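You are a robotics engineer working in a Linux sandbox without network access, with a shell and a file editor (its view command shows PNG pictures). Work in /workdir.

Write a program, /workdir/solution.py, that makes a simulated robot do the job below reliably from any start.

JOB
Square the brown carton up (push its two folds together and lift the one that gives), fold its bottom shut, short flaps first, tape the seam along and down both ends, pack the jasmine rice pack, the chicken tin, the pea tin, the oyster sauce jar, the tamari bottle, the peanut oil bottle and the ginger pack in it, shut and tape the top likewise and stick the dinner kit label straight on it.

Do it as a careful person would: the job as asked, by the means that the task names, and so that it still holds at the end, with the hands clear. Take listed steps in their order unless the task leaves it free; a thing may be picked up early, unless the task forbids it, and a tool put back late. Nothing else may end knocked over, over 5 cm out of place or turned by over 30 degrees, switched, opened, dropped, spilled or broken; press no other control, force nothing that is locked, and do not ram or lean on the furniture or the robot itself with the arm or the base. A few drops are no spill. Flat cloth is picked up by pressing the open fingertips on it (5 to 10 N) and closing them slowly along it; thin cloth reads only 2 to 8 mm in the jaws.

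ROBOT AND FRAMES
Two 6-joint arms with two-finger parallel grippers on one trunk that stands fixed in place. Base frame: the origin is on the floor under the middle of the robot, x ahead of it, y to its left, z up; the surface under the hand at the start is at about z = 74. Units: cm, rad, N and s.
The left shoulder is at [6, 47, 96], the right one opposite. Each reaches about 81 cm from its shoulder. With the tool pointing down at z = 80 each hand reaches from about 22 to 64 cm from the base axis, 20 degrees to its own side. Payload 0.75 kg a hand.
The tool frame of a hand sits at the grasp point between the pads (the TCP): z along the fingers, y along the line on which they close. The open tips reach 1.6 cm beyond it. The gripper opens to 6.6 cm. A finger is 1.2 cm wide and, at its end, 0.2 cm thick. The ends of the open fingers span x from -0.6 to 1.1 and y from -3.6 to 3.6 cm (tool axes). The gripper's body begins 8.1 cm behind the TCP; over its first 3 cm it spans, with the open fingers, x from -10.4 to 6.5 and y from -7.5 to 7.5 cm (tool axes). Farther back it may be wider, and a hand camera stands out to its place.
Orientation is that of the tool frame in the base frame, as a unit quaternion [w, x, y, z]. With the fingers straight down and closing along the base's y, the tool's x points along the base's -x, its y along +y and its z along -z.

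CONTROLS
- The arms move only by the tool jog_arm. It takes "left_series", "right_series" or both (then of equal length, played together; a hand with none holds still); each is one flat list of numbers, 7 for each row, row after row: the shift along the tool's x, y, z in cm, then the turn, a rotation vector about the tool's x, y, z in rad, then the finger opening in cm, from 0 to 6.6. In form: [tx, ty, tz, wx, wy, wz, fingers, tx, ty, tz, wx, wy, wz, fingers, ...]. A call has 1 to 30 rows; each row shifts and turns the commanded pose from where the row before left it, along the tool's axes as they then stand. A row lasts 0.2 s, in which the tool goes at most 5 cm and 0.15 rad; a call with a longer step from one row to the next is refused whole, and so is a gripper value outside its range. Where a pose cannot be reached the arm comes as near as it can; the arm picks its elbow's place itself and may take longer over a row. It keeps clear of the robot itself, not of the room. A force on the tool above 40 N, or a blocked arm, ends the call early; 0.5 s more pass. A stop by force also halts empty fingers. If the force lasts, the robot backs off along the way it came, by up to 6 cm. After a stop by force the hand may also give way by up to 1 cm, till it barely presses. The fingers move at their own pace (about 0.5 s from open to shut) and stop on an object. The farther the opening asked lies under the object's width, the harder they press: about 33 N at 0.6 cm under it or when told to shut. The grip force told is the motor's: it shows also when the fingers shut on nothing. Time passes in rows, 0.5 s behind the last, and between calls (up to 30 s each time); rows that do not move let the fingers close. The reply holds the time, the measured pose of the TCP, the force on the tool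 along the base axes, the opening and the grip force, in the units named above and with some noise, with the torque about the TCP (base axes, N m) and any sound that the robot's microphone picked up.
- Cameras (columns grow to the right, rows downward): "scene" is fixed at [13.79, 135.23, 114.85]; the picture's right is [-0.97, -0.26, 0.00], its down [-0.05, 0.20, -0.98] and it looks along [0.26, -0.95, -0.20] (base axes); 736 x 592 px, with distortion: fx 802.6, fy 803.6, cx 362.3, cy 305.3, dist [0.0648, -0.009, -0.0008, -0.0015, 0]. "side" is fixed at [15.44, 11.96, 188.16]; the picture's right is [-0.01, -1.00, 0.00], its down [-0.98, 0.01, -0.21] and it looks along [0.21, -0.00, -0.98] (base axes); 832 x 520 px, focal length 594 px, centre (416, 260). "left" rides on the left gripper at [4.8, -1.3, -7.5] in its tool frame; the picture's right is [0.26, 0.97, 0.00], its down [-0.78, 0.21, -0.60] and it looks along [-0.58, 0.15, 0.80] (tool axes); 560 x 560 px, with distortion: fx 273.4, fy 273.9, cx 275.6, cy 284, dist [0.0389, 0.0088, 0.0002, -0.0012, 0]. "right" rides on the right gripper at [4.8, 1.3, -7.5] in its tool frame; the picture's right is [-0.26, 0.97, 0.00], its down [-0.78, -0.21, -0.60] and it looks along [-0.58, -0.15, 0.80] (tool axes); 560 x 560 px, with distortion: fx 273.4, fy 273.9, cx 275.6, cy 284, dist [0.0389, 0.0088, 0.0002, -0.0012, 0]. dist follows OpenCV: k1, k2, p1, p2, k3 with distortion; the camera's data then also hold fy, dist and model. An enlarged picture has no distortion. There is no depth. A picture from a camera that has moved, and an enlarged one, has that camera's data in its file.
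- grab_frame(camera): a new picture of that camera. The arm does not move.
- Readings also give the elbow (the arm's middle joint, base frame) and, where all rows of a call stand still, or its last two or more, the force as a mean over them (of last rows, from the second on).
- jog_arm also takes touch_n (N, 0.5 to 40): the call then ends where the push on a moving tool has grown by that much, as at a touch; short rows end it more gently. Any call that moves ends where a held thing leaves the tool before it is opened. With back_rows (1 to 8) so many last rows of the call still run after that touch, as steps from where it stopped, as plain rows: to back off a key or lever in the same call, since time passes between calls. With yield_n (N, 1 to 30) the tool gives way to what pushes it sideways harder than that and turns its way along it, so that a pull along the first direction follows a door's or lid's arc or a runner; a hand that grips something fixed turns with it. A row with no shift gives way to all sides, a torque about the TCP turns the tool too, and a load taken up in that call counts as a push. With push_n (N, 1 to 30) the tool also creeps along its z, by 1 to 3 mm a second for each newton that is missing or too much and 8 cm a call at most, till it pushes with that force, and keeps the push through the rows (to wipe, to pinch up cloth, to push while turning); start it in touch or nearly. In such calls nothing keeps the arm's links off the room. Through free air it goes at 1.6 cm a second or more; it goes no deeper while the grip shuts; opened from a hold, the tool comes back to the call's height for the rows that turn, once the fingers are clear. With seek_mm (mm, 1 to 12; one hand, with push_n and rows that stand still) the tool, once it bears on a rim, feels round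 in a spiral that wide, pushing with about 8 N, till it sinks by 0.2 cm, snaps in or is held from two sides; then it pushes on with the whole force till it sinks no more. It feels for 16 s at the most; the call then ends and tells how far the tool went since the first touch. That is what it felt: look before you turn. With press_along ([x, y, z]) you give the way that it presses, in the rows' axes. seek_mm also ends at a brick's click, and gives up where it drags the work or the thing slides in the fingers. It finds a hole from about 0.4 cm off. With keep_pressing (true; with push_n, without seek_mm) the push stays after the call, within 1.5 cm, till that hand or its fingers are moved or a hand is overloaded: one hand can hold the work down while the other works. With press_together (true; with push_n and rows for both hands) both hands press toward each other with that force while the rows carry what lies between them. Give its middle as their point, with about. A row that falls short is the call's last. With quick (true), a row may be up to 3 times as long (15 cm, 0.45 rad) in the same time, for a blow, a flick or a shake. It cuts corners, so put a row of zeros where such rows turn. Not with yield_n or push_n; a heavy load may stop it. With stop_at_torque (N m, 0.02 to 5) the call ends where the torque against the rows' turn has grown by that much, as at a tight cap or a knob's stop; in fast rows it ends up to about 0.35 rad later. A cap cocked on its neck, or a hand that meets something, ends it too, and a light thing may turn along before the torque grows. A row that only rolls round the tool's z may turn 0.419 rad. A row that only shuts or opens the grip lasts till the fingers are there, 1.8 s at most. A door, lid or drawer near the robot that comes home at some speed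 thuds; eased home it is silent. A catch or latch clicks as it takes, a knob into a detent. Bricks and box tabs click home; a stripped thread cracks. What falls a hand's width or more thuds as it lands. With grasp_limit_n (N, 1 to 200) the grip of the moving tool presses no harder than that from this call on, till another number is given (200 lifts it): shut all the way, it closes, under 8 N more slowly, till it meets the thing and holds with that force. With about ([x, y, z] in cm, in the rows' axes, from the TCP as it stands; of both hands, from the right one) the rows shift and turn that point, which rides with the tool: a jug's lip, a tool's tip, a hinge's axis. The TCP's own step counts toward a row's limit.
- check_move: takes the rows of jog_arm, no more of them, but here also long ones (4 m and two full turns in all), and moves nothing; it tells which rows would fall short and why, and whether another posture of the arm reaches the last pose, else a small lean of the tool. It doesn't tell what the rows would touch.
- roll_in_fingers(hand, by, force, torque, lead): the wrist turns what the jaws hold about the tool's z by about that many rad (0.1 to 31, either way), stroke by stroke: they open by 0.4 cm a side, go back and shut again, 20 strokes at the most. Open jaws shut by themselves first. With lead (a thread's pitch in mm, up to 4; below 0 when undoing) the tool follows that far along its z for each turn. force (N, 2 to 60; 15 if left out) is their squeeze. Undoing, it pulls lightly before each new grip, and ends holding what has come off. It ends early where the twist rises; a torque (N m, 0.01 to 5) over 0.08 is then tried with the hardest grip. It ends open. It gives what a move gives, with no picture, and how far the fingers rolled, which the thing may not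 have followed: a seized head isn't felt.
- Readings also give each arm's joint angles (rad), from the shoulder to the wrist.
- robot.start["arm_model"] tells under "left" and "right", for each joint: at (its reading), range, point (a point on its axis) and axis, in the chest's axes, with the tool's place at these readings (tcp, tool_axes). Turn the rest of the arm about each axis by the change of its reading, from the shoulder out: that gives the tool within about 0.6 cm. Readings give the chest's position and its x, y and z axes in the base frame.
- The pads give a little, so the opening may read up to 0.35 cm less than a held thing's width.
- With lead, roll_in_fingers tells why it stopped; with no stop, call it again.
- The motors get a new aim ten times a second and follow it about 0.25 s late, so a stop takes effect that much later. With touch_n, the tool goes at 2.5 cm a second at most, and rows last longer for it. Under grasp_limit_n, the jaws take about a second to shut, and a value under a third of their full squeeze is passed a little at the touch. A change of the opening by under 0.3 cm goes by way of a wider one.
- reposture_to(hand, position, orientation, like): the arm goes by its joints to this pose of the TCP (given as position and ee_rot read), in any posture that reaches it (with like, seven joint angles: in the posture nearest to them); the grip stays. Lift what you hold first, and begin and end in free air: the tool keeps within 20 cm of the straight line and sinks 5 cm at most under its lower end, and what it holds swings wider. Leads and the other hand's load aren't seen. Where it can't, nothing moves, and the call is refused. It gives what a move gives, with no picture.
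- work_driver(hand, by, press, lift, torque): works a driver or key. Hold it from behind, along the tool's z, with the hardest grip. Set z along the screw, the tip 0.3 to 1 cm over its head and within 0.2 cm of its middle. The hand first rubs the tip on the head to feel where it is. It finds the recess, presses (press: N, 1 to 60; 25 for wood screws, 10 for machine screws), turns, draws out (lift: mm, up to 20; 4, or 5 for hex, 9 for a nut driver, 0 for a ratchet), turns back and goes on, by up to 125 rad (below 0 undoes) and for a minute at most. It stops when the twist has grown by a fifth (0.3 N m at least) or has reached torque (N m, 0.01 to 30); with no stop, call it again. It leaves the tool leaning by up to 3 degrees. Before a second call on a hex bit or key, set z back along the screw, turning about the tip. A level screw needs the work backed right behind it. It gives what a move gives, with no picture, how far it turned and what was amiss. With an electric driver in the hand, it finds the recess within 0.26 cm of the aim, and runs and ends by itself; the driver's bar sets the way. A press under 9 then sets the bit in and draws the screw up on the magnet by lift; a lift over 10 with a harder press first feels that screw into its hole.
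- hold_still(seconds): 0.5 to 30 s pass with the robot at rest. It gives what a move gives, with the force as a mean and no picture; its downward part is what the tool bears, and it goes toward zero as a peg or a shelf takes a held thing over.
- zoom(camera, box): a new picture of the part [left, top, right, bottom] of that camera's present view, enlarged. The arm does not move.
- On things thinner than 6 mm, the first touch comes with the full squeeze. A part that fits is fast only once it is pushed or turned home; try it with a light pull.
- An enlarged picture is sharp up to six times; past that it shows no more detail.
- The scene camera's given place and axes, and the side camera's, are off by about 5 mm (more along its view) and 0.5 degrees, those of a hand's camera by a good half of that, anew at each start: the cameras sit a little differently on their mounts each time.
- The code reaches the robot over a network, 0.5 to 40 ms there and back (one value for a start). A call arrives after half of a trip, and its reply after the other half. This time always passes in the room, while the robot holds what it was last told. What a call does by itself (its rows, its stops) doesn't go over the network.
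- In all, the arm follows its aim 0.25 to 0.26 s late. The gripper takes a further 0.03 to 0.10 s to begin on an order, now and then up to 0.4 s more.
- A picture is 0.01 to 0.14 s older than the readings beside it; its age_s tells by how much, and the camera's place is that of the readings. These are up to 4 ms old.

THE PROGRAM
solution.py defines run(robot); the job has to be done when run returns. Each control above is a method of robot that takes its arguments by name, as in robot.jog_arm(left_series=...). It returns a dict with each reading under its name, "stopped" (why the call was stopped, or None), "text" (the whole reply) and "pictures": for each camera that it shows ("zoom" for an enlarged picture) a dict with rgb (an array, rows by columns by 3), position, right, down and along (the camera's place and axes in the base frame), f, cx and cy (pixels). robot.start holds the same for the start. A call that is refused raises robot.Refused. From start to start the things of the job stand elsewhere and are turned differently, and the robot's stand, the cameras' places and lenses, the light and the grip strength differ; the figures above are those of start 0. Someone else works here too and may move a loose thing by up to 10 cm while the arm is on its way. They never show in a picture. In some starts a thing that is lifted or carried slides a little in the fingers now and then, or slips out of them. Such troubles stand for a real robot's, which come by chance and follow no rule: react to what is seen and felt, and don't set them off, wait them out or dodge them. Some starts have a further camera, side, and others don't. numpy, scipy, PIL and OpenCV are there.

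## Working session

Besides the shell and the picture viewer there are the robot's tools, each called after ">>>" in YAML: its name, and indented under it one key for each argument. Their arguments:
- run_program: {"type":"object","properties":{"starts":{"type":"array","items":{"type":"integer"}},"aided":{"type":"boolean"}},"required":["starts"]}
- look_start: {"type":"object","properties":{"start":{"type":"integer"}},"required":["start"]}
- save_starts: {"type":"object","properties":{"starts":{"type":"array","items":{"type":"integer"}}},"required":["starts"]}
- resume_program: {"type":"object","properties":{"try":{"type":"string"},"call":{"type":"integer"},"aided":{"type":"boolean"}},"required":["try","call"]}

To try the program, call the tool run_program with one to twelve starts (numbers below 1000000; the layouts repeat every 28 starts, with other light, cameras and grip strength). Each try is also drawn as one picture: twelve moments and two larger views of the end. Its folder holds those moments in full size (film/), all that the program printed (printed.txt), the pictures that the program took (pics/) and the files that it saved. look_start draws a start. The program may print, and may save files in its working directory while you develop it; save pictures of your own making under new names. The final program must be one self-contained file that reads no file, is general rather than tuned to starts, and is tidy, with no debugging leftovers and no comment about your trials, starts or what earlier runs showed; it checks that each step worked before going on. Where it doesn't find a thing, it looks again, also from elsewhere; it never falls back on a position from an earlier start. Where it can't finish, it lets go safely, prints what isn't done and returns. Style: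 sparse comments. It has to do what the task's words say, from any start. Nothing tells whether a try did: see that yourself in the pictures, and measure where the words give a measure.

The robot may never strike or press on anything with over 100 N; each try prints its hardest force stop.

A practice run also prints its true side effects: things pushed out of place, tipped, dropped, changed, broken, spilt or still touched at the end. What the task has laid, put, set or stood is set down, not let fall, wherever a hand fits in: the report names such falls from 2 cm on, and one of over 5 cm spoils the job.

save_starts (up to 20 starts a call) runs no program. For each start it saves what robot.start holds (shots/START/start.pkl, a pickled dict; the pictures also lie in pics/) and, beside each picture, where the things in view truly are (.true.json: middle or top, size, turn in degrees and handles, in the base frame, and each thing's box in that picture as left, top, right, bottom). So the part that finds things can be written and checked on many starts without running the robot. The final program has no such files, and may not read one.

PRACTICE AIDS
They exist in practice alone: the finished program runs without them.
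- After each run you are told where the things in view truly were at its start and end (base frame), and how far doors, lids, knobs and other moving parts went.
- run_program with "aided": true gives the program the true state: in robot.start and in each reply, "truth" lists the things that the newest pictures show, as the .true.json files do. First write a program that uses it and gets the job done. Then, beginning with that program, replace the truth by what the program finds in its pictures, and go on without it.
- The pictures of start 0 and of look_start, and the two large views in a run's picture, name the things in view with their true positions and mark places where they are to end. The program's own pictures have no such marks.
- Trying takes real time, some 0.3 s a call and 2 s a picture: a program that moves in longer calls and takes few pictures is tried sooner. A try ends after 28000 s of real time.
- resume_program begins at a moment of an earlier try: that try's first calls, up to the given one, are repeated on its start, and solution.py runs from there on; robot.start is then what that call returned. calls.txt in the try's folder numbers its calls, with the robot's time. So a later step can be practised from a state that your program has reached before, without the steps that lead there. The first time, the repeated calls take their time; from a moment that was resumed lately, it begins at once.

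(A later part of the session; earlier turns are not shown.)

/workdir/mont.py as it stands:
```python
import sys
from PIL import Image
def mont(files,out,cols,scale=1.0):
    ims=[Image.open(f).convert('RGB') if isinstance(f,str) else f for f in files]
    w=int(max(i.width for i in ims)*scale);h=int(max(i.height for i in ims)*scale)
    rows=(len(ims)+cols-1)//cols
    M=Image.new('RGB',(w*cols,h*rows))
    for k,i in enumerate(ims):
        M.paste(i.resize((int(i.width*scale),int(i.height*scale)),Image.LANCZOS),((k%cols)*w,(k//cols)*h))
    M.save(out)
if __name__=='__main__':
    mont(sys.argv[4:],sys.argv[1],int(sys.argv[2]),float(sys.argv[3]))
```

>>> run_program:
  starts: [2]
  aided: true

```text
start 2: the program ran to its end; ended at 0 s after 9 calls; force stops 0; side effects: none; picture: runs/003_start2/film.png
truly, at the start (base frame, cm): brown carton middle [49.7, -7.0, 74.2], turned -90.0 degrees; jasmine rice pack middle [54.8, 23.5, 78.4], turned -67.0 degrees; brown carton inside top [44.7, -7.0, 82.3], turned -90.0 degrees; chicken tin middle [70.1, 18.9, 77.0], turned -10.0 degrees; pea tin middle [49.0, 8.4, 77.7], turned 118.0 degrees; oyster sauce jar middle [66.9, 28.2, 77.3], turned -22.0 degrees; tamari bottle middle [44.9, 18.6, 78.5], turned 179.0 degrees; peanut oil bottle middle [47.7, 34.2, 78.0], turned -124.0 degrees; ginger pack middle [57.0, 33.1, 77.0], turned 48.0 degrees; dinner kit label middle [71.7, -46.0, 81.5], turned -90.0 degrees; brown carton back bottom flap middle [40.1, -23.0, 75.1], turned to 0.0 degrees (shut 90.0, open 0.0); brown carton front bottom flap middle [40.1, -7.0, 74.2], turned to 0.0 degrees (shut 90.0, open 0.0); brown carton left bottom flap middle [40.5, -4.0, 74.8], turned to 0.0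 degrees (shut 90.0, open 0.0); brown carton right bottom flap middle [40.5, -26.0, 74.5], turned to -0.0 degrees (shut 90.0, open 0.0); brown carton back wall middle [49.7, -23.0, 75.1], turned to 178.0 degrees (shut 90.0, open 0.0); brown carton left wall middle [49.7, -4.0, 74.8], turned to 2.0 degrees (shut 90.0, open 0.0)
truly, at the end (base frame, cm): brown carton middle [49.7, -7.0, 74.2], turned -90.0 degrees; jasmine rice pack middle [54.8, 23.5, 78.4], turned -67.0 degrees; brown carton inside top [44.7, -7.0, 82.3], turned -90.0 degrees; chicken tin middle [70.1, 18.9, 77.0], turned -10.0 degrees; pea tin middle [49.0, 8.4, 77.7], turned 118.0 degrees; oyster sauce jar middle [66.9, 28.2, 77.3], turned -22.0 degrees; tamari bottle middle [44.9, 18.6, 78.5], turned 179.0 degrees; peanut oil bottle middle [47.7, 34.2, 78.0], turned -124.0 degrees; ginger pack middle [57.0, 33.1, 77.0], turned 48.0 degrees; dinner kit label middle [71.7, -46.0, 81.5], turned -90.0 degrees; brown carton back bottom flap middle [40.1, -23.0, 75.1], turned to 0.0 degrees (shut 90.0, open 0.0); brown carton front bottom flap middle [40.1, -7.0, 74.2], turned to 0.0 degrees (shut 90.0, open 0.0); brown carton left bottom flap middle [40.5, -4.0, 74.8], turned to 0.0 degrees (shut 90.0, open 0.0); brown carton right bottom flap middle [40.5, -26.0, 74.5], turned to -0.0 degrees (shut 90.0, open 0.0); brown carton back wall middle [49.7, -23.0, 75.1], turned to 178.0 degrees (shut 90.0, open 0.0); brown carton left wall middle [49.7, -4.0, 74.8], turned to 2.0 degrees (shut 90.0, open 0.0)
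truly, parts that move: brown carton back bottom flap turns from 90 (shut) to 0 (open) degrees: 0 at the start, 0 to 0 on the way, 0 at the end; brown carton front bottom flap turns from 90 (shut) to 0 (open) degrees: 0 at the start, 0 to 0 on the way, 0 at the end; brown carton left bottom flap turns from 90 (shut) to 0 (open) degrees: 0 at the start, 0 to 0 on the way, 0 at the end; brown carton right bottom flap turns from 90 (shut) to 0 (open) degrees: -0 at the start, -0 to -0 on the way, -0 at the end; brown carton back wall turns from 90 (shut) to 0 (open) degrees: 178 at the start, 178 to 178 on the way, 178 at the end; brown carton left wall turns from 90 (shut) to 0 (open) degrees: 2 at the start, 2 to 2 on the way, 2 at the end
 "size": [22.0, 11.1, 0.4], "yaw": -90.0, "tilt": 0, "foot_top_z": [74.0, 74.3]}, {"name": "jasmine rice pack", "centre": [54.8, 23.5, 78.4], "size": [5.6, 4.0, 8.8], "yaw": -67.0, "tilt": 0, "foot_top_z": [74.0, 82.8]}, {"name": "brown carton inside", "top": [44.7, -7.0, 82.3], "size": [20.8, 14.8], "yaw": -90.0}, {"name": "chicken tin", "centre": [70.1, 18.9, 77.0], "size": [5.4, 5.4, 6.0], "yaw": -10.0, "tilt": 0, "foot_top_z": [74.0, 80.0]}, {"name": "pea tin", "centre": [49.0, 8.4, 77.7], "size": [5.4, 5.4, 7.4], "yaw": 118.0, "tilt": 0, "foot_top_z": [74.0, 81.4]}, {"name": "oyster sauce jar", "centre": [66.9, 28.2, 77.3], "size": [4.6, 4.6, 6.6], "yaw": -22.0, "tilt": 0, "foot_top_z": [74.0, 80.6]}, {"name": "tamari bottle", "centre": [44.9, 18.6, 78.5], "size": [4.0, 4.0, 9.0], "yaw": 179.0, "tilt": 0, "foot_top_z": [74.0, 83.0]}, {"name": "peanut oil bottle", "centre": [47.7, 34.2, 78.0], "size": [3.6, 3.6, 8.0], "yaw": -124.0, "tilt": 0, "foot_top_z": [74.0, 82.0]}, {"name": "ginger pack", "centre": [57.0, 33.1, 77.0], "size":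 [4.4, 3.0, 6.0], "yaw": 48.0, "tilt": 0, "foot_top_z": [74.0, 80.0]}, {"name": "dinner kit label", "centre": [71.7, -46.0, 81.5], "size": [7.6, 11.4, 0.0], "yaw": -90.0, "tilt": 0, "foot_top_z": [81.4, 81.6]}, {"name": "brown carton back bottom flap", "centre": [40.1, -23.0, 75.1], "handles": [[36.8, -26.6, 75.1]], "moves": "turns", "axis": [0.0, -1.0, 0.0], "pivot": [44.1, -23.0, 75.1], "now": 0.0, "shut_open": [90.0, 0.0]}, {"name": "brown carton front bottom flap", "centre": [40.1, -7.0, 74.2], "handles": [[36.8, -3.4, 74.2]], "moves": "turns", "axis": [0.0, 1.0, 0.0], "pivot": [44.1, -7.0, 74.2], "now": 0.0, "shut_open": [90.0, 0.0]}, {"name": "brown carton left bottom flap", "centre": [40.5, -4.0, 74.8], "handles": [[37.2, -6.6, 74.9]], "moves": "turns", "axis": [0.0, -1.0, 0.03], "pivot": [44.5, -4.0, 74.8], "now": 0.0, "shut_open": [90.0, 0.0]}, {"name": "brown carton right bottom flap", "centre": [40.5, -26.0, 74.5], "handles": [[37.2, -23.4, 74.4]], "moves": "turns", "axis": [0.0, 1.0, -0.03], "pivot": [44.5, -26.0, 74.5], "now": -0.0, "shut_open": [90.0, 0.0]}, {"name": "brown carton back wall", "centre": [49.7, -23.0, 75.1], "moves": "turns", "axis": [-1.0, 0.0, 0.0], "pivot": [49.7, -34.0, 74.9], "now": 178.0, "shut_open": [90.0, 0.0]}, {"name": "brown carton left wall", "centre": [49.7, -4.0, 74.8], "moves": "turns", "axis": [-1.0, 0.0, 0.0], "pivot": [49.7, -12.0, 74.9], "now": 2.0, "shut_open": [90.0, 0.0]}]
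```

```bash
cd /workdir; ls -R runs/003_start2 | head -80; cut -c1-700 runs/003_start2/printed.txt | head -30; cat runs/003_start2/calls.txt
```

```text
runs/003_start2:
calls.txt
film
film.png
pics
printed.txt
solution.py

runs/003_start2/film:
00_0s.png
01_0s.png
02_0s.png
03_0s.png
04_0s.png
05_0s.png
06_0s.png
07_0s.png
08_0s.png
09_0s.png
10_0s.png
11_0s.png

runs/003_start2/pics:
000_left.json
000_left.png
000_right.json
000_right.png
000_scene.json
000_scene.png
000_side.json
000_side.png
001_zoom.json
001_zoom.png
002_zoom.json
002_zoom.png
003_zoom.json
003_zoom.png
004_zoom.json
004_zoom.png
005_zoom.json
005_zoom.png
006_zoom.json
006_zoom.png
007_zoom.json
007_zoom.png
008_zoom.json
008_zoom.png
009_zoom.json
009_zoom.png
/workdir/runs/003_start2 ['Refused', 'start']
1.2632505893707275 2.43 times; it has an f, cx and cy of its own {'position': array([ 32.19, -10.4 , 188.01]), 'right': array([ 0.2333, -0.9724,  0.    ]), 'down': array([-0.9527, -0.2285, -0.2006]), 'along': array([ 0.1951,  0.0468, -0.9797]), 'f': 1734.2, 'cx': 346.3, 'cy': 631.2, 'age_s': 0.048, 'rgb': (520, 832, 3)}
1.0882587432861328 2.69 times; it has an f, cx and cy of its own {'position': array([ -1.58, -87.91, 111.42]), 'right': array([ 0.7763, -0.6304,  0.    ]), 'down': array([-0.1629, -0.2006, -0.966 ]), 'along': array([ 0.609 ,  0.7499, -0.2584]), 'f': 1752.4, 'cx': 237.1, 'cy': 342.7, 'age_s': 0.048, 'rgb': (589, 736, 3)}
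0.7114124298095703 2.00 times; it has an f, cx and cy of its own {'position': array([ 32.19, -10.4 , 188.01]), 'right': array([ 0.2333, -0.9724,  0.    ]), 'down': array([-0.9527, -0.2285, -0.2006]), 'along': array([ 0.1951,  0.0468, -0.9797]), 'f': 1428.7, 'cx': 0.0, 'cy': 32.0, 'age_s': 0.028, 'rgb': (520, 832, 3)}
0.8550426959991455 2.10 times; it has an f, cx and cy of its own {'position': array([ -1.58, -87.91, 111.42]), 'right': array([ 0.7763, -0.6304,  0.    ]), 'down': array([-0.1629, -0.2006, -0.966 ]), 'along': array([ 0.609 ,  0.7499, -0.2584]), 'f': 1373.1, 'cx': 148.1, 'cy': -6.8, 'age_s': 0.051, 'rgb': (589, 736, 3)}
0.6863083839416504 3.71 times; it has an f, cx and cy of its own {'position': array([ 32.19, -10.4 , 188.01]), 'right': array([ 0.2333, -0.9724,  0.    ]), 'down': array([-0.9527, -0.2285, -0.2006]), 'along': array([ 0.1951,  0.0468, -0.9797]), 'f': 2653.3, 'cx': -617.3, 'cy': 407.8, 'age_s': 0.031, 'rgb': (520, 832, 3)}
0.8633062839508057 3.29 times; it has an f, cx and cy of its own {'position': array([ -1.58, -87.91, 111.42]), 'right': array([ 0.7763, -0.6304,  0.    ]), 'down': array([-0.1629, -0.2006, -0.966 ]), 'along': array([ 0.609 ,  0.7499, -0.2584]), 'f': 2149.8, 'cx': -378.1, 'cy': 30.3, 'age_s': 0.031, 'rgb': (589, 736, 3)}
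0.9353680610656738 1.75 times; it has an f, cx and cy of its own {'position': array([ -1.58, -87.91, 111.42]), 'right': array([ 0.7763, -0.6304,  0.    ]), 'down': array([-0.1629, -0.2006, -0.966 ]), 'along': array([ 0.609 ,  0.7499, -0.2584]), 'f': 1139.8, 'cx': 437.3, 'cy': 151.2, 'age_s': 0.037, 'rgb': (589, 736, 3)}
0.8668439388275146 4.25 times; it has an f, cx and cy of its own {'position': array([ -1.58, -87.91, 111.42]), 'right': array([ 0.7763, -0.6304,  0.    ]), 'down': array([-0.1629, -0.2006, -0.966 ]), 'along': array([ 0.609 ,  0.7499, -0.2584]), 'f': 2770.6, 'cx': -419.0, 'cy': -356.8, 'age_s': 0.034, 'rgb': (589, 736, 3)}
0.6366004943847656 5.78 times; it has an f, cx and cy of its own {'position': array([ 32.19, -10.4 , 188.01]), 'right': array([ 0.2333, -0.9724,  0.    ]), 'down': array([-0.9527, -0.2285, -0.2006]), 'along': array([ 0.1951,  0.0468, -0.9797]), 'f': 4127.3, 'cx': -1200.0, 'cy': -64.1, 'age_s': 0.023, 'rgb': (520, 832, 3)}
[{"name": "brown carton", "centre": [49.7, -7.0, 74.2], "size": [22.0, 11.1, 0.4], "yaw": -90.0, "tilt": 0, "foot_top_z": [74.0, 74.3]}, {"name": "jasmine rice pack", "centre": [54.8, 23.5, 78.4], "size": [5.6, 4.0, 8.8], "yaw": -67.0, "tilt": 0, "foot_top_z": [74.0, 82.8]}, {"name": "brown carton inside", "top": [44.7, -7.0, 82.3], "size": [20.8, 14.8], "yaw": -90.0}, {"name": "chicken tin", "centre": [70.1, 18.9, 77.0], "size": [5.4, 5.4, 6.0], "yaw": -10.0, "tilt": 0, "foot_top_z": [74.0, 80.0]}, {"name": "pea tin", "centre": [49.0, 8.4, 77.7], "size": [5.4, 5.4, 7.4], "yaw": 118.0, "tilt": 0, "foot_top_z": [74.0, 81.4]}, {"name": "oyster sauce jar", "centre": [66.9, 28.2, 77.3], "size": 
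1 0.1 s zoom
2 0.1 s zoom
3 0.1 s zoom
4 0.2 s zoom
5 0.2 s zoom
6 0.3 s zoom
7 0.3 s zoom
8 0.3 s zoom
9 0.4 s zoom
```

```bash
cd /workdir; python3 mont.py v/a.jpg 2 1 runs/003_start2/pics/00{1,2,3,4}_zoom.png;  python3 mont.py v/b.jpg 2 1 runs/003_start2/pics/00{5,7,8,9}_zoom.png
```

```text
(no output)
```

View /workdir/v/a.jpg

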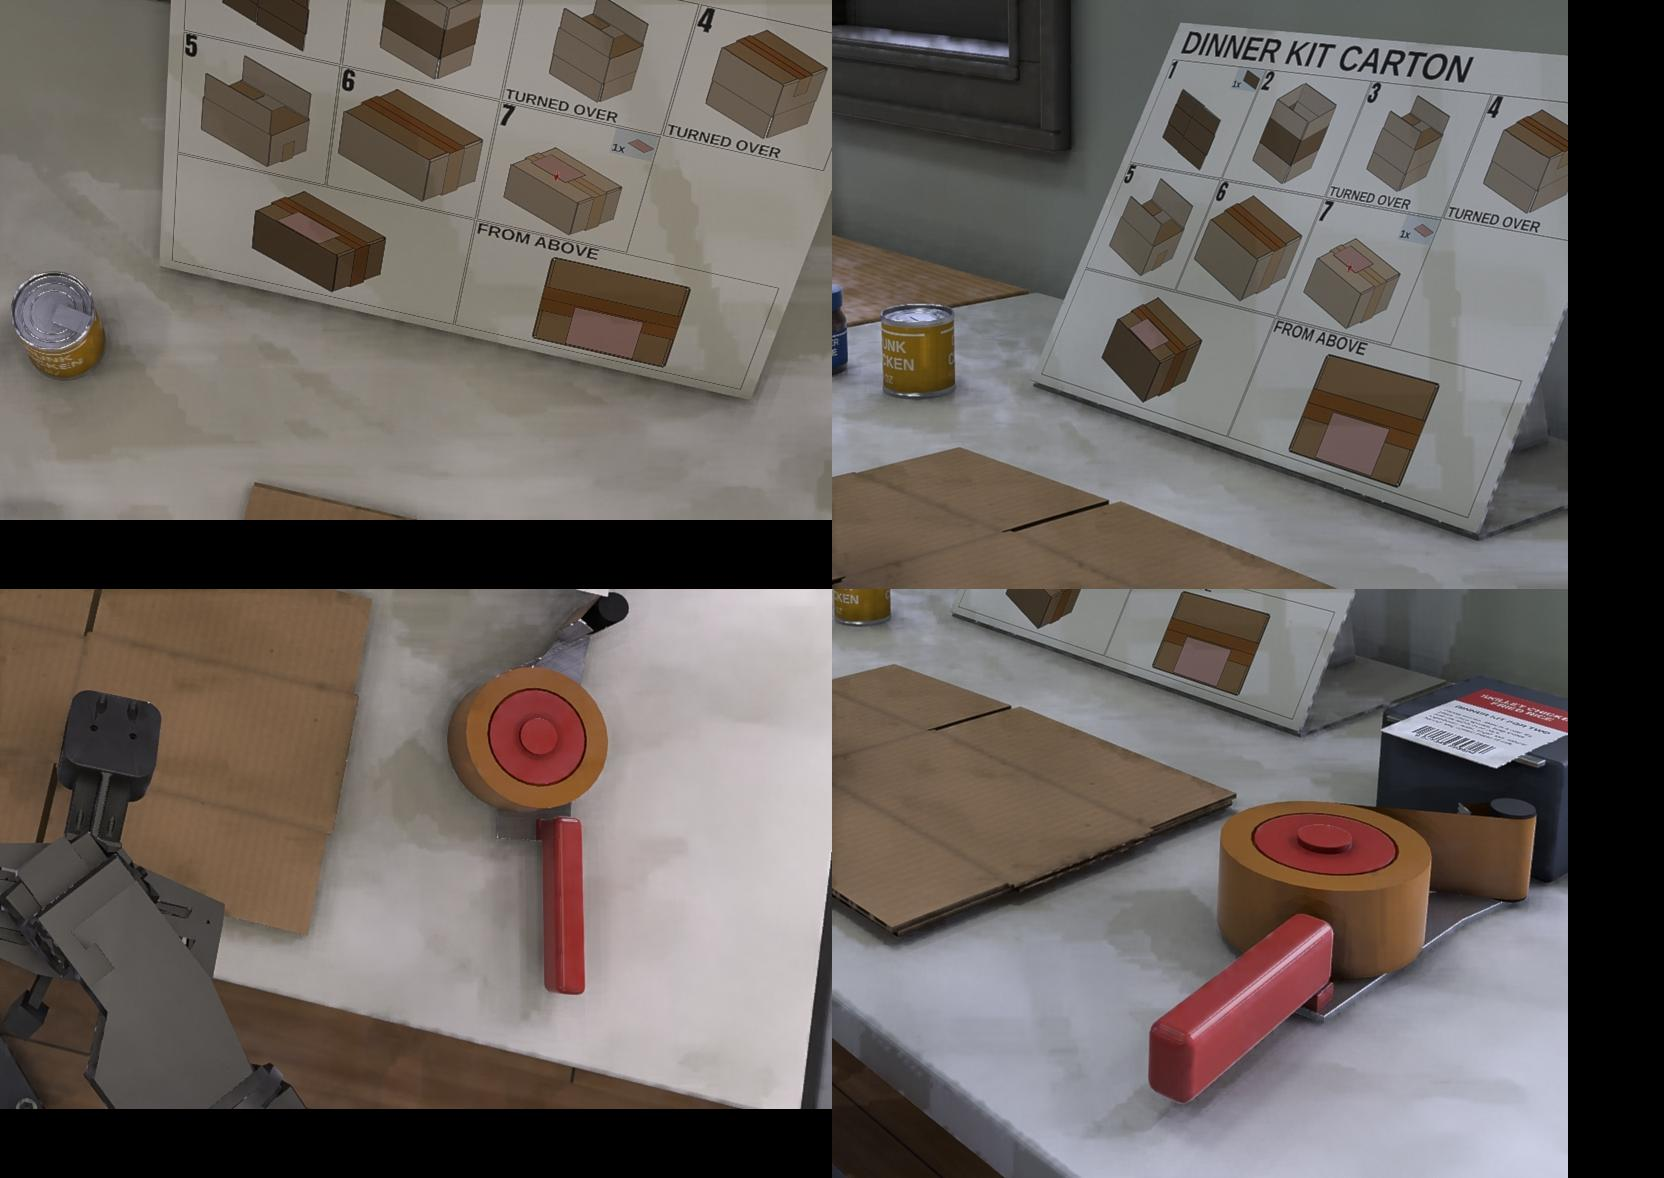

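View /workdir/v/b.jpg

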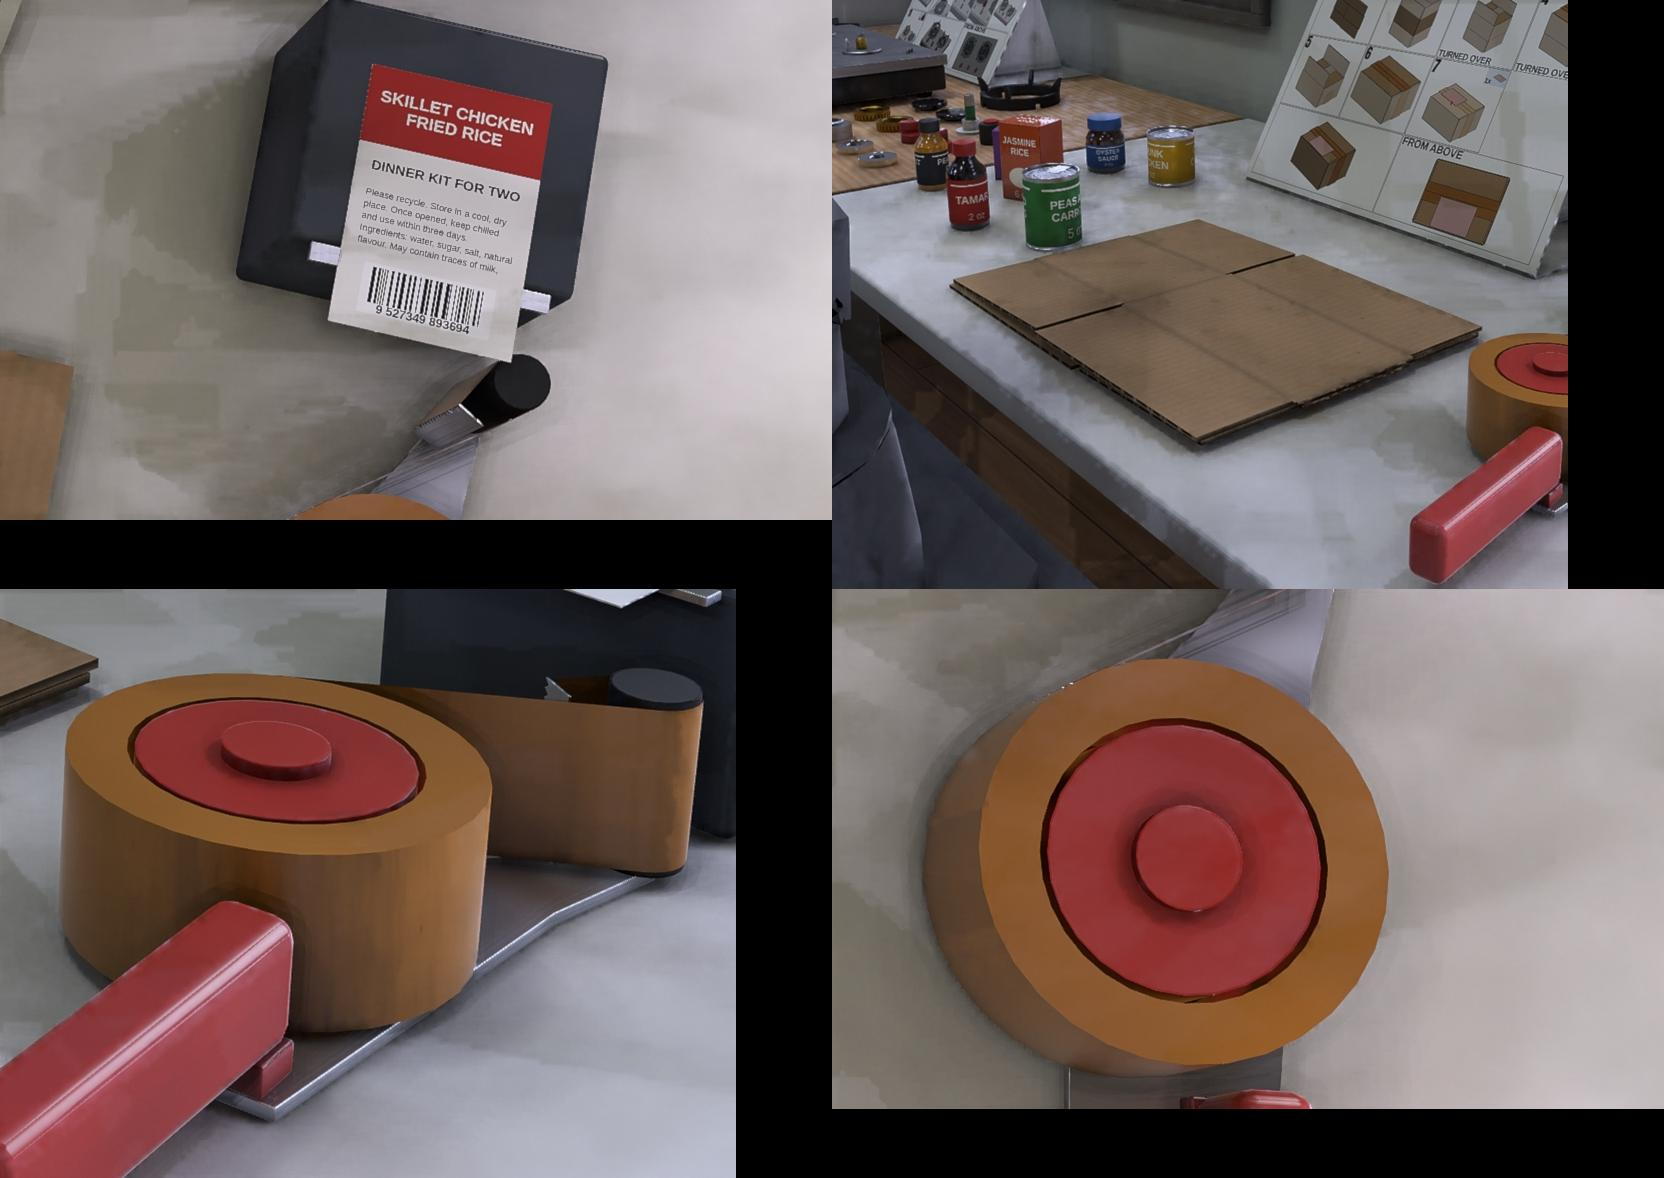

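```bash
cd /workdir; cat > solution.py <<'E'
import numpy as np, os, time, json
def run(robot):
    def show(r,t):
        print('%.2f'%(time.time()-t),r['time'],r['right_position'],r['right_ee_rot'],r['right_contact_force'],r['right_joint angles'],r['stopped'],list(r['pictures']))
    t=time.time();r=robot.jog_arm(right_series=[0,0,0,0,0,0,6.6]);show(r,t)
    print(r['text']); print(list(r))
    for k in range(3):
        t=time.time();r=robot.jog_arm(right_series=[0,0,0,0,0,0,6.6]);show(r,t)
    for k in range(4):
        t=time.time();r=robot.jog_arm(right_series=[0,-2,0,0,0,0,6.6]*10);show(r,t)
        t=time.time();r=robot.jog_arm(right_series=[0,0,-1,0,0,0,6.6]*5);show(r,t)
        t=time.time();r=robot.jog_arm(right_series=[0,0,1,0,0,0,6.6]*5);show(r,t)
        t=time.time();r=robot.jog_arm(right_series=[0,2,0,0,0,0,6.6]*10);show(r,t)
    for k in range(6):
        t=time.time();r=robot.jog_arm(right_series=[0,0,-.1,0,0,0,6.6]);show(r,t)
    t=time.time();r=robot.hold_still(seconds=20);show(r,t)
    t=time.time();r=robot.check_move(right_series=[-30,0,0,0,0,0,6.6]);print(r)
E
```

```text
(no output)
```

>>> run_program:
  starts: [38]

```text
start 38: the program ran to its end; ended at 61 s after 28 calls; force stops 0; side effects: none; picture: runs/004_start38/film.png
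truly, at the start (base frame, cm): brown carton middle [44.7, 3.0, 74.2], turned -90.0 degrees; jasmine rice pack middle [62.7, 18.1, 78.4], turned -31.0 degrees; brown carton inside top [39.7, 3.0, 82.3], turned -90.0 degrees; chicken tin middle [58.6, 41.3, 77.0], turned 8.0 degrees; pea tin middle [43.4, 34.5, 77.7], turned 139.0 degrees; oyster sauce jar middle [31.7, 31.9, 77.3], turned 37.0 degrees; tamari bottle middle [50.6, 19.4, 78.5], turned -114.0 degrees; peanut oil bottle middle [65.8, 39.4, 78.0], turned -88.0 degrees; ginger pack middle [44.0, 19.7, 77.0], turned -24.0 degrees; dinner kit label middle [66.7, -36.0, 81.5], turned -90.0 degrees; brown carton back bottom flap middle [35.1, -13.0, 75.1], turned to 0.0 degrees (shut 90.0, open 0.0); brown carton front bottom flap middle [35.1, 3.0, 74.2], turned to 0.0 degrees (shut 90.0, open 0.0); brown carton left bottom flap middle [35.5, 6.0, 74.8], turned to 0.0 degrees (shut 90.0, open 0.0); brown carton right bottom flap middle [35.5, -16.0, 74.5], turned to -0.0 degrees (shut 90.0, open 0.0); brown carton back wall middle [44.7, -13.0, 75.1], turned to 178.0 degrees (shut 90.0, open 0.0); brown carton left wall middle [44.7, 6.0, 74.8], turned to 2.0 degrees (shut 90.0, open 0.0)
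truly, at the end (base frame, cm): brown carton middle [44.7, 3.0, 74.2], turned -90.0 degrees; jasmine rice pack middle [62.7, 18.1, 78.4], turned -31.0 degrees; brown carton inside top [39.7, 3.0, 82.3], turned -90.0 degrees; chicken tin middle [58.6, 41.3, 77.0], turned 8.0 degrees; pea tin middle [43.4, 34.5, 77.7], turned 139.0 degrees; oyster sauce jar middle [31.7, 31.9, 77.3], turned 37.0 degrees; tamari bottle middle [50.6, 19.4, 78.5], turned -114.0 degrees; peanut oil bottle middle [65.8, 39.4, 78.0], turned -88.0 degrees; ginger pack middle [44.0, 19.7, 77.0], turned -24.0 degrees; dinner kit label middle [66.7, -36.0, 81.5], turned -90.0 degrees; brown carton back bottom flap middle [35.1, -13.0, 75.1], turned to 0.0 degrees (shut 90.0, open 0.0); brown carton front bottom flap middle [35.1, 3.0, 74.2], turned to 0.0 degrees (shut 90.0, open 0.0); brown carton left bottom flap middle [35.5, 6.0, 74.8], turned to 0.0 degrees (shut 90.0, open 0.0); brown carton right bottom flap middle [35.5, -16.0, 74.5], turned to -0.0 degrees (shut 90.0, open 0.0); brown carton back wall middle [44.7, -13.0, 75.1], turned to 178.0 degrees (shut 90.0, open 0.0); brown carton left wall middle [44.7, 6.0, 74.8], turned to 2.0 degrees (shut 90.0, open 0.0)
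truly, parts that move: brown carton back bottom flap turns from 90 (shut) to 0 (open) degrees: 0 at the start, 0 to 0 on the way, 0 at the end; brown carton front bottom flap turns from 90 (shut) to 0 (open) degrees: 0 at the start, 0 to 0 on the way, 0 at the end; brown carton left bottom flap turns from 90 (shut) to 0 (open) degrees: 0 at the start, 0 to 0 on the way, 0 at the end; brown carton right bottom flap turns from 90 (shut) to 0 (open) degrees: -0 at the start, -0 to -0 on the way, -0 at the end; brown carton back wall turns from 90 (shut) to 0 (open) degrees: 178 at the start, 178 to 178 on the way, 178 at the end; brown carton left wall turns from 90 (shut) to 0 (open) degrees: 2 at the start, 2 to 2 on the way, 2 at the end; brown carton right wall turns from 90 (shut) to 0 (open) degrees: 2 at the start, 2 to 2 on the way, 2 at the end; brown carton right top flap turns from 90 (shut) to 0 (open) degrees: -0 at the start, -0 to -0 on the way, -0 at the end
0.648] None []
2.43 19.3 [34.9, -5.12, 99.58] [-0.003, -0.001, 1.0, -0.001] [-7.7, -10.4, -4.8] [0.965, 0.562, 0.0, 0.963, 0.003, 1.621, 0.963] None []
1.68 21.8 [34.9, -24.66, 98.89] [-0.009, 0.0, 1.0, -0.006] [6.9, 5.4, 1.6] [0.656, 0.061, 0.0, 1.737, 0.002, 1.367, 0.654] None []
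1.81 23.4 [34.97, -24.89, 103.56] [-0.012, 0.0, 1.0, -0.009] [-0.2, 0.8, -4.9] [0.651, 0.04, 0.0, 1.606, 0.002, 1.527, 0.651] None []
1.13 24.9 [35.05, -24.93, 99.85] [-0.002, 0.0, 1.0, 0.0] [2.5, 2.0, 3.2] [0.648, 0.038, 0.0, 1.731, 0.002, 1.375, 0.648] None []
1.67 27.4 [35.0, -5.15, 99.62] [-0.003, -0.001, 1.0, -0.001] [-6.8, -10.9, -4.8] [0.963, 0.564, 0.0, 0.96, 0.003, 1.623, 0.962] None []
2.42 30.0 [34.96, -24.7, 99.07] [-0.01, 0.0, 1.0, -0.006] [7.7, 5.6, 2.2] [0.654, 0.059, 0.0, 1.731, 0.002, 1.374, 0.653] None []
1.12 31.5 [35.04, -24.88, 103.48] [-0.012, 0.0, 1.0, -0.009] [-0.5, 0.8, -5.3] [0.651, 0.042, 0.0, 1.606, 0.002, 1.525, 0.649] None []
1.65 33.0 [34.97, -24.91, 99.76] [-0.003, 0.0, 1.0, -0.002] [2.6, 3.7, 3.3] [0.649, 0.04, 0.0, 1.731, 0.002, 1.377, 0.649] None []
3.09 35.6 [34.93, -5.1, 99.62] [-0.003, -0.001, 1.0, -0.001] [-7.1, -11.0, -5.0] [0.965, 0.562, 0.0, 0.962, 0.003, 1.623, 0.963] None []
0.80 36.3 [34.97, -5.02, 99.65] [-0.003, 0.0, 1.0, -0.002] [-8.8, -11.7, -4.6] [0.965, 0.567, 0.0, 0.951, 0.003, 1.628, 0.965] None []
0.81 37.0 [34.99, -5.01, 99.85] [-0.002, 0.0, 1.0, -0.001] [-7.8, -12.1, -4.3] [0.965, 0.569, 0.0, 0.944, 0.003, 1.634, 0.965] None []
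0.75 37.8 [35.02, -5.01, 99.91] [-0.003, 0.0, 1.0, -0.002] [-8.8, -11.8, -4.3] [0.965, 0.569, 0.0, 0.941, 0.003, 1.637, 0.965] None []
0.68 38.5 [34.97, -4.98, 99.98] [-0.003, 0.0, 1.0, -0.002] [-7.7, -11.8, -5.2] [0.965, 0.569, 0.0, 0.937, 0.003, 1.641, 0.965] None []
1.56 39.3 [34.95, -5.02, 99.99] [-0.003, 0.0, 1.0, -0.003] [-6.2, -9.5, -3.2] [0.965, 0.569, 0.0, 0.937, 0.003, 1.642, 0.965] None []
0.65 40.0 [34.95, -5.01, 100.0] [-0.003, 0.0, 1.0, -0.003] [-6.4, -8.4, -3.2] [0.965, 0.571, 0.0, 0.937, 0.002, 1.642, 0.965] None []
12.37 60.5 [34.98, -4.96, 100.0] [-0.003, -0.001, 1.0, -0.003] [-1.5, -0.9, -0.4] [0.967, 0.574, 0.0, 0.93, 0.002, 1.646, 0.965] None []
{'stopped': None, 'text': 'right hand would fall short: row 1 (row 1: the arm is stretched; short by 23.0 cm and 0.0 rad; no clear posture reaches the last pose from here)', 'right hand would fall short': 'row 1 (row 1: the arm is stretched; short by 23.0 cm and 0.0 rad; no clear posture reaches the last pose from here)', 'pictures': {}}
```

```bash
cd /workdir; cat runs/*_start38/printed.txt | cut -c1-400; ls runs/*_start38/pics | head -20
```

```text
0.64 0.8 [35.05, -4.91, 99.15] [-0.004, 0.0, 1.0, -0.006] [-1.2, -2.5, -1.0] [0.967, 0.581, 0.0, 0.946, 0.0, 1.628, 0.967] None []
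time: 0.8
left_position: [37.26, 25.35, 103.09]
left_ee_rot: [-0.004, 0.001, 1.0, 0.004]
left_contact_force: [0.5, -0.1, 0.4]
left_mean force: [0.11, -0.15, -0.13]
left_wrist_torque: [-0.06, -0.08, 0.02]
left_finger_gap: 6.59
left_grip_force: 0.1
left_joint angles: [0.606, 0.08, 0.0, 1.569, -0.002, 1.504, 0.604]
left_elbow: [13.02, 42.3, 125.37]
right_position: [35.05, -4.91, 99.15]
right_ee_rot: [-0.004, 0.0, 1.0, -0.006]
right_contact_force: [-1.2, -2.5, -1.0]
right_mean force: [-1.56, -1.83, -0.84]
right_wrist_torque: [0.03, -0.07, 0.0]
right_finger_gap: 6.59
right_grip_force: 0.0
right_joint angles: [0.967, 0.581, 0.0, 0.946, 0.0, 1.628, 0.967]
right_elbow: [18.5, -29.24, 117.75]
right joints allow a turn about the tool's z of: [2.094, -4.014]
chest position: [-0.01, 0.02, 96.0]
chest axes: [[1.0, 0.0, 0.0], [0.0, 1.0, 0.0], [0.0, 0.0, 1.0]]
['stopped', 'text', 'time', 'left_position', 'left_ee_rot', 'left_contact_force', 'left_mean force', 'left_wrist_torque', 'left_finger_gap', 'left_grip_force', 'left_joint angles', 'left_elbow', 'right_position', 'right_ee_rot', 'right_contact_force', 'right_mean force', 'right_wrist_torque', 'right_finger_gap', 'right_grip_force', 'right_joint angles', 'right_elbow', "right joints allow a turn ab
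0.60 1.5 [35.05, -4.91, 99.15] [-0.004, 0.0, 1.0, -0.006] [-1.4, -2.4, -0.9] [0.967, 0.581, 0.0, 0.946, 0.0, 1.628, 0.967] None []
0.54 2.2 [35.06, -4.91, 99.16] [-0.004, 0.0, 1.0, -0.006] [-1.9, -1.7, -1.2] [0.967, 0.581, 0.0, 0.946, 0.0, 1.628, 0.967] None []
0.52 3.0 [35.06, -4.91, 99.16] [-0.004, 0.0, 1.0, -0.006] [-1.7, -3.4, -0.2] [0.967, 0.581, 0.0, 0.946, 0.0, 1.628, 0.967] None []
1.72 5.5 [35.14, -24.76, 98.89] [-0.01, 0.0, 1.0, -0.006] [6.8, 6.0, 1.7] [0.651, 0.065, 0.0, 1.731, 0.002, 1.368, 0.649] None []
2.02 7.1 [35.09, -24.94, 103.52] [-0.012, 0.001, 1.0, -0.009] [-1.0, -0.3, -4.2] [0.648, 0.042, 0.0, 1.602, 0.002, 1.527, 0.648] None []
1.08 8.6 [35.06, -24.92, 99.8] [-0.002, 0.0, 1.0, 0.0] [4.1, 2.9, 3.0] [0.649, 0.04, 0.0, 1.73, 0.002, 1.374, 0.648] None []
1.90 11.1 [34.97, -5.16, 99.66] [-0.003, -0.001, 1.0, -0.001] [-7.9, -11.7, -3.6] [0.963, 0.562, 0.0, 0.962, 0.003, 1.623, 0.962] None []
2.47 13.7 [35.03, -24.81, 99.07] [-0.01, 0.0, 1.0, -0.006] [7.8, 6.3, 2.3] [0.651, 0.059, 0.0, 1.733, 0.002, 1.374, 0.651] None []
1.08 15.2 [35.02, -24.95, 103.57] [-0.012, 0.0, 1.0, -0.009] [0.3, 0.0, -5.3] [0.649, 0.04, 0.0, 1.604, 0.002, 1.529, 0.648] None []
1.26 16.7 [35.01, -24.94, 99.93] [-0.001, 0.0, 1.0, 0.001] [3.0, 2.3, 3.9] [0.649, 0.037, 0.0, 1.731, 0.002, 1.375, 0.648] None []
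2.43 19.3 [34.9, -5.12, 99.58] [-0.003, -0.001, 1.0, -0.001] [-7.7, -10.4, -4.8] [0.965, 0.562, 0.0, 0.963, 0.003, 1.621, 0.963] None []
1.68 21.8 [34.9, -24.66, 98.89] [-0.009, 0.0, 1.0, -0.006] [6.9, 5.4, 1.6] [0.656, 0.061, 0.0, 1.737, 0.002, 1.367, 0.654] None []
1.81 23.4 [34.97, -24.89, 103.56] [-0.012, 0.0, 1.0, -0.009] [-0.2, 0.8, -4.9] [0.651, 0.04, 0.0, 1.606, 0.002, 1.527, 0.651] None []
1.13 24.9 [35.05, -24.93, 99.85] [-0.002, 0.0, 1.0, 0.0] [2.5, 2.0, 3.2] [0.648, 0.038, 0.0, 1.731, 0.002, 1.375, 0.648] None []
1.67 27.4 [35.0, -5.15, 99.62] [-0.003, -0.001, 1.0, -0.001] [-6.8, -10.9, -4.8] [0.963, 0.564, 0.0, 0.96, 0.003, 1.623, 0.962] None []
2.42 30.0 [34.96, -24.7, 99.07] [-0.01, 0.0, 1.0, -0.006] [7.7, 5.6, 2.2] [0.654, 0.059, 0.0, 1.731, 0.002, 1.374, 0.653] None []
1.12 31.5 [35.04, -24.88, 103.48] [-0.012, 0.0, 1.0, -0.009] [-0.5, 0.8, -5.3] [0.651, 0.042, 0.0, 1.606, 0.002, 1.525, 0.649] None []
1.65 33.0 [34.97, -24.91, 99.76] [-0.003, 0.0, 1.0, -0.002] [2.6, 3.7, 3.3] [0.649, 0.04, 0.0, 1.731, 0.002, 1.377, 0.649] None []
3.09 35.6 [34.93, -5.1, 99.62] [-0.003, -0.001, 1.0, -0.001] [-7.1, -11.0, -5.0] [0.965, 0.562, 0.0, 0.962, 0.003, 1.623, 0.963] None []
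0.80 36.3 [34.97, -5.02, 99.65] [-0.003, 0.0, 1.0, -0.002] [-8.8, -11.7, -4.6] [0.965, 0.567, 0.0, 0.951, 0.003, 1.628, 0.965] None []
0.81 37.0 [34.99, -5.01, 99.85] [-0.002, 0.0, 1.0, -0.001] [-7.8, -12.1, -4.3] [0.965, 0.569, 0.0, 0.944, 0.003, 1.634, 0.965] None []
0.75 37.8 [35.02, -5.01, 99.91] [-0.003, 0.0, 1.0, -0.002] [-8.8, -11.8, -4.3] [0.965, 0.569, 0.0, 0.941, 0.003, 1.637, 0.965] None []
0.68 38.5 [34.97, -4.98, 99.98] [-0.003, 0.0, 1.0, -0.002] [-7.7, -11.8, -5.2] [0.965, 0.569, 0.0, 0.937, 0.003, 1.641, 0.965] None []
1.56 39.3 [34.95, -5.02, 99.99] [-0.003, 0.0, 1.0, -0.003] [-6.2, -9.5, -3.2] [0.965, 0.569, 0.0, 0.937, 0.003, 1.642, 0.965] None []
0.65 40.0 [34.95, -5.01, 100.0] [-0.003, 0.0, 1.0, -0.003] [-6.4, -8.4, -3.2] [0.965, 0.571, 0.0, 0.937, 0.002, 1.642, 0.965] None []
12.37 60.5 [34.98, -4.96, 100.0] [-0.003, -0.001, 1.0, -0.003] [-1.5, -0.9, -0.4] [0.967, 0.574, 0.0, 0.93, 0.002, 1.646, 0.965] None []
{'stopped': None, 'text': 'right hand would fall short: row 1 (row 1: the arm is stretched; short by 23.0 cm and 0.0 rad; no clear posture reaches the last pose from here)', 'right hand would fall short': 'row 1 (row 1: the arm is stretched; short by 23.0 cm and 0.0 rad; no clear posture reaches the last pose from here)', 'pictures': {}}
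000_left.json
000_left.png
000_right.json
000_right.png
000_scene.json
000_scene.png
000_side.json
000_side.png
```

```bash
cd /workdir; mkdir -p dev; cat > dev/kin.py <<'E'
import numpy as np
from scipy.spatial.transform import Rotation

TABLE = 74.0
SIDES = ('left', 'right')
SHOULDER = {'left': np.array([6.0, 47.0, 96.0]), 'right': np.array([6.0, -47.0, 96.0])}
UPPER, KINK, FORE, HAND = 30.58, 0.196, 30.0, 19.98
LOW = np.array([-3.05, -1.81, 0.25, -3.05, -1.83, -3.05])
HIGH = np.array([3.05, 1.22, 3.10, 3.05, 2.19, 3.05])
X, Y, Z = np.eye(3)


def vec(*a):
    return np.array(a, float)


def unit(v):
    v = np.asarray(v, float)
    return v / np.linalg.norm(v)


def rot(v):
    return Rotation.from_rotvec(v).as_matrix()


def rotvec(R):
    return Rotation.from_matrix(R).as_rotvec()


def turn(axis, degrees):
    return rot(unit(axis) * np.radians(degrees))


def rot_y(a):
    c, s = np.cos(a), np.sin(a)
    return np.array([[c, 0, s], [0, 1, 0], [-s, 0, c]])


def rot_z(a):
    c, s = np.cos(a), np.sin(a)
    return np.array([[c, -s, 0], [s, c, 0], [0, 0, 1]])


def wrap(a):
    return (a + np.pi) % (2 * np.pi) - np.pi


def pose(p, R=np.eye(3)):
    T = np.eye(4)
    T[:3, :3], T[:3, 3] = R, p
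    return T


def inv(T):
    return pose(-T[:3, :3].T @ T[:3, 3], T[:3, :3].T)


def apply(T, points):
    return np.asarray(points, float) @ T[:3, :3].T + T[:3, 3]


def aim(z, x):
    """Tool axes with the fingers along z and the camera toward x."""
    z = unit(z)
    x = unit(np.asarray(x, float) - z * np.dot(x, z))
    return np.column_stack([x, np.cross(z, x), z])


def chain(side, q):
    """Tool pose, and a point on each joint's axis with its direction."""
    R0 = rot_z(q[0])
    elbow = SHOULDER[side] + R0 @ rot_y(q[1] + KINK) @ Z * UPPER
    R2 = R0 @ rot_y(q[1] + q[2])
    wrist = elbow + R2[:, 2] * FORE
    R3 = R2 @ rot_z(q[3])
    R = R3 @ rot_y(q[4]) @ rot_z(q[5])
    points = np.array([SHOULDER[side], SHOULDER[side], elbow, wrist, wrist, wrist])
    axes = np.array([Z, R0[:, 1], R0[:, 1], R2[:, 2], R3[:, 1], R[:, 2]])
    return pose(wrist + R[:, 2] * HAND, R), points, axes


def jacobian(side, q):
    T, points, axes = chain(side, q)
    return np.vstack([np.cross(axes, T[:3, 3] - points).T, axes.T])


def postures(side, T):
    """Both wrist postures for a tool pose; none when it is out of reach."""
    R = T[:3, :3]
    w = T[:3, 3] - R[:, 2] * HAND - SHOULDER[side]
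    d = np.linalg.norm(w)
    if not 12 < d < UPPER + FORE - 0.05:
        return []
    bend = np.arccos((d * d - UPPER ** 2 - FORE ** 2) / (2 * UPPER * FORE))
    q0 = np.arctan2(w[1], w[0])
    q1 = np.arccos(w[2] / d) - np.arctan2(FORE * np.sin(bend), UPPER + FORE * np.cos(bend)) - KINK
    q2 = bend + KINK
    W = (rot_z(q0) @ rot_y(q1 + q2)).T @ R
    q3, q4, q5 = np.arctan2(W[1, 2], W[0, 2]), np.arccos(np.clip(W[2, 2], -1, 1)), np.arctan2(W[2, 1], -W[2, 0])
    return [vec(q0, q1, q2, q3, q4, q5), vec(q0, q1, q2, wrap(q3 + np.pi), -q4, wrap(q5 + np.pi))]


def joints(reply, side):
    s = -1 if side == 'left' else 1
    return np.delete(reply[side + '_joint angles'], 2) * vec(s, 1, 1, s, 1, s)


def tool_pose(reply, side):
    return pose(reply[side + '_position'], Rotation.from_quat(np.roll(reply[side + '_ee_rot'], -1)).as_matrix())


def blend(A, B, t):
    return pose(A[:3, 3] + t * (B[:3, 3] - A[:3, 3]), A[:3, :3] @ rot(t * rotvec(A[:3, :3].T @ B[:3, :3])))
E
cat > dev/bot0.py <<'E'
import pickle, time
from kin import *
class Bot:
    def __init__(s, robot):
        s.robot=robot; s.last=robot.start; s.log=[]
        s.cmd={k:tool_pose(s.last,k) for k in SIDES}
        s.grip={k:6.6 for k in SIDES}
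        s.shots=[]
    def rec(s,r):
        s.last=r
        s.log.append(({k:v for k,v in r.items() if k not in('pictures',)},{k:v.copy() for k,v in s.cmd.items()}))
    def repo(s,side,T):
        q=np.roll(Rotation.from_matrix(T[:3,:3]).as_quat(),1)
        r=s.robot.reposture_to(hand=side,position=T[:3,3].tolist(),orientation=q.tolist())
        s.cmd[side]=T.copy(); s.rec(r)
    def move(s,step=4,**goal):
        n=1
        for k,T in goal.items():
            D=inv(s.cmd[k])@T
            n=max(n,int(np.ceil(np.linalg.norm(D[:3,3])/step)),int(np.ceil(np.linalg.norm(rotvec(D[:3,:3]))/.14)))
        a={}
        for k,T in goal.items():
            A=s.cmd[k]; rows=[]
            for i in range(n):
                B=blend(A,T,(i+1)/n); D=inv(s.cmd[k])@B; s.cmd[k]=B
                rows+=[*D[:3,3],*rotvec(D[:3,:3]),s.grip[k]]
            a[k+'_series']=[float(v) for v in rows]
        r=s.robot.jog_arm(**a); s.rec(r)
        if r['stopped']: print('stopped',r['stopped'])
    def grab(s,cam):
        r=s.robot.grab_frame(camera=cam)
        s.shots.append((cam,r['pictures'][cam],r.get('truth'),s.log[-1] if s.log else None))
        return r
    def save(s):
        pickle.dump((s.log,s.shots),open('data.pkl','wb'))
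E
cat > dev/calposes.py <<'E'
from kin import *
CAM={'left':pose([4.8,-1.3,-7.5],aim([-.58,.15,.8],[.26,.97,0])),'right':pose([4.8,1.3,-7.5],aim([-.58,-.15,.8],[-.26,.97,0]))}
def poses(side,n,seed):
    rng=np.random.default_rng(seed); out=[]; sg=1 if side=='left' else -1
    while len(out)<n:
        p=vec(rng.uniform(22,55),sg*rng.uniform(14,42),rng.uniform(93,112))
        z=unit([rng.uniform(-.5,.8),-sg*rng.uniform(-.3,1.2),-1])
        a=rng.uniform(-np.pi,np.pi)
        T=pose(p,aim(z,[np.cos(a),np.sin(a),0])); C=T@CAM[side]
        d=unit(vec(46,3,74)-C[:3,3])
        Q=postures(side,T)
        if not Q or d@C[:3,2]<.93 or d@C[:3,1]>-.1: continue
        q=Q[0]
        if (q<LOW+.2).any() or (q>HIGH-.2).any() or q[4]<.4 or abs(q[3])>1.2 or abs(q[5])>2: continue
        out.append(T)
    return out
E
cat > solution.py <<'E'
import sys; sys.path.insert(0,'/workdir/dev')
from bot0 import *
from calposes import poses
def run(robot):
    b=Bot(robot); t=time.time()
    P={k:poses(k,14,1) for k in SIDES}
    for k in SIDES: b.repo(k,P[k][0])
    r=b.grab('side'); b.grab('scene'); print(r['text'],list(r))
    for i in range(14):
        b.move(left=P['left'][i],right=P['right'][i])
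        for k in SIDES: b.grab(k)
    b.save(); print(t,time.time())
E
cd dev; python3 -c "
from kin import *
import pickle
d=pickle.load(open('../shots/0/start.pkl','rb'))
for k in SIDES:
    q=joints(d,k); print((chain(k,q)[0]-tool_pose(d,k)).round(3), postures(k,tool_pose(d,k))[0]-q)
"
```

```text
[[ 0.     0.002 -0.001 -0.021]
 [ 0.002 -0.    -0.001 -0.014]
 [ 0.001 -0.001  0.    -0.047]
 [ 0.     0.     0.     0.   ]] [ 5.80869408e-05 -9.24281785e-05 -1.45807349e-03  8.59317971e-04
  7.63052041e-04 -2.01002463e-03]
[[ 0.    -0.002 -0.    -0.038]
 [-0.002  0.     0.     0.027]
 [ 0.     0.    -0.    -0.024]
 [ 0.     0.     0.     0.   ]] [-7.65366045e-04  1.68711663e-05 -8.12588465e-04 -4.11890095e-04
  8.04444102e-04  1.22936174e-03]
```

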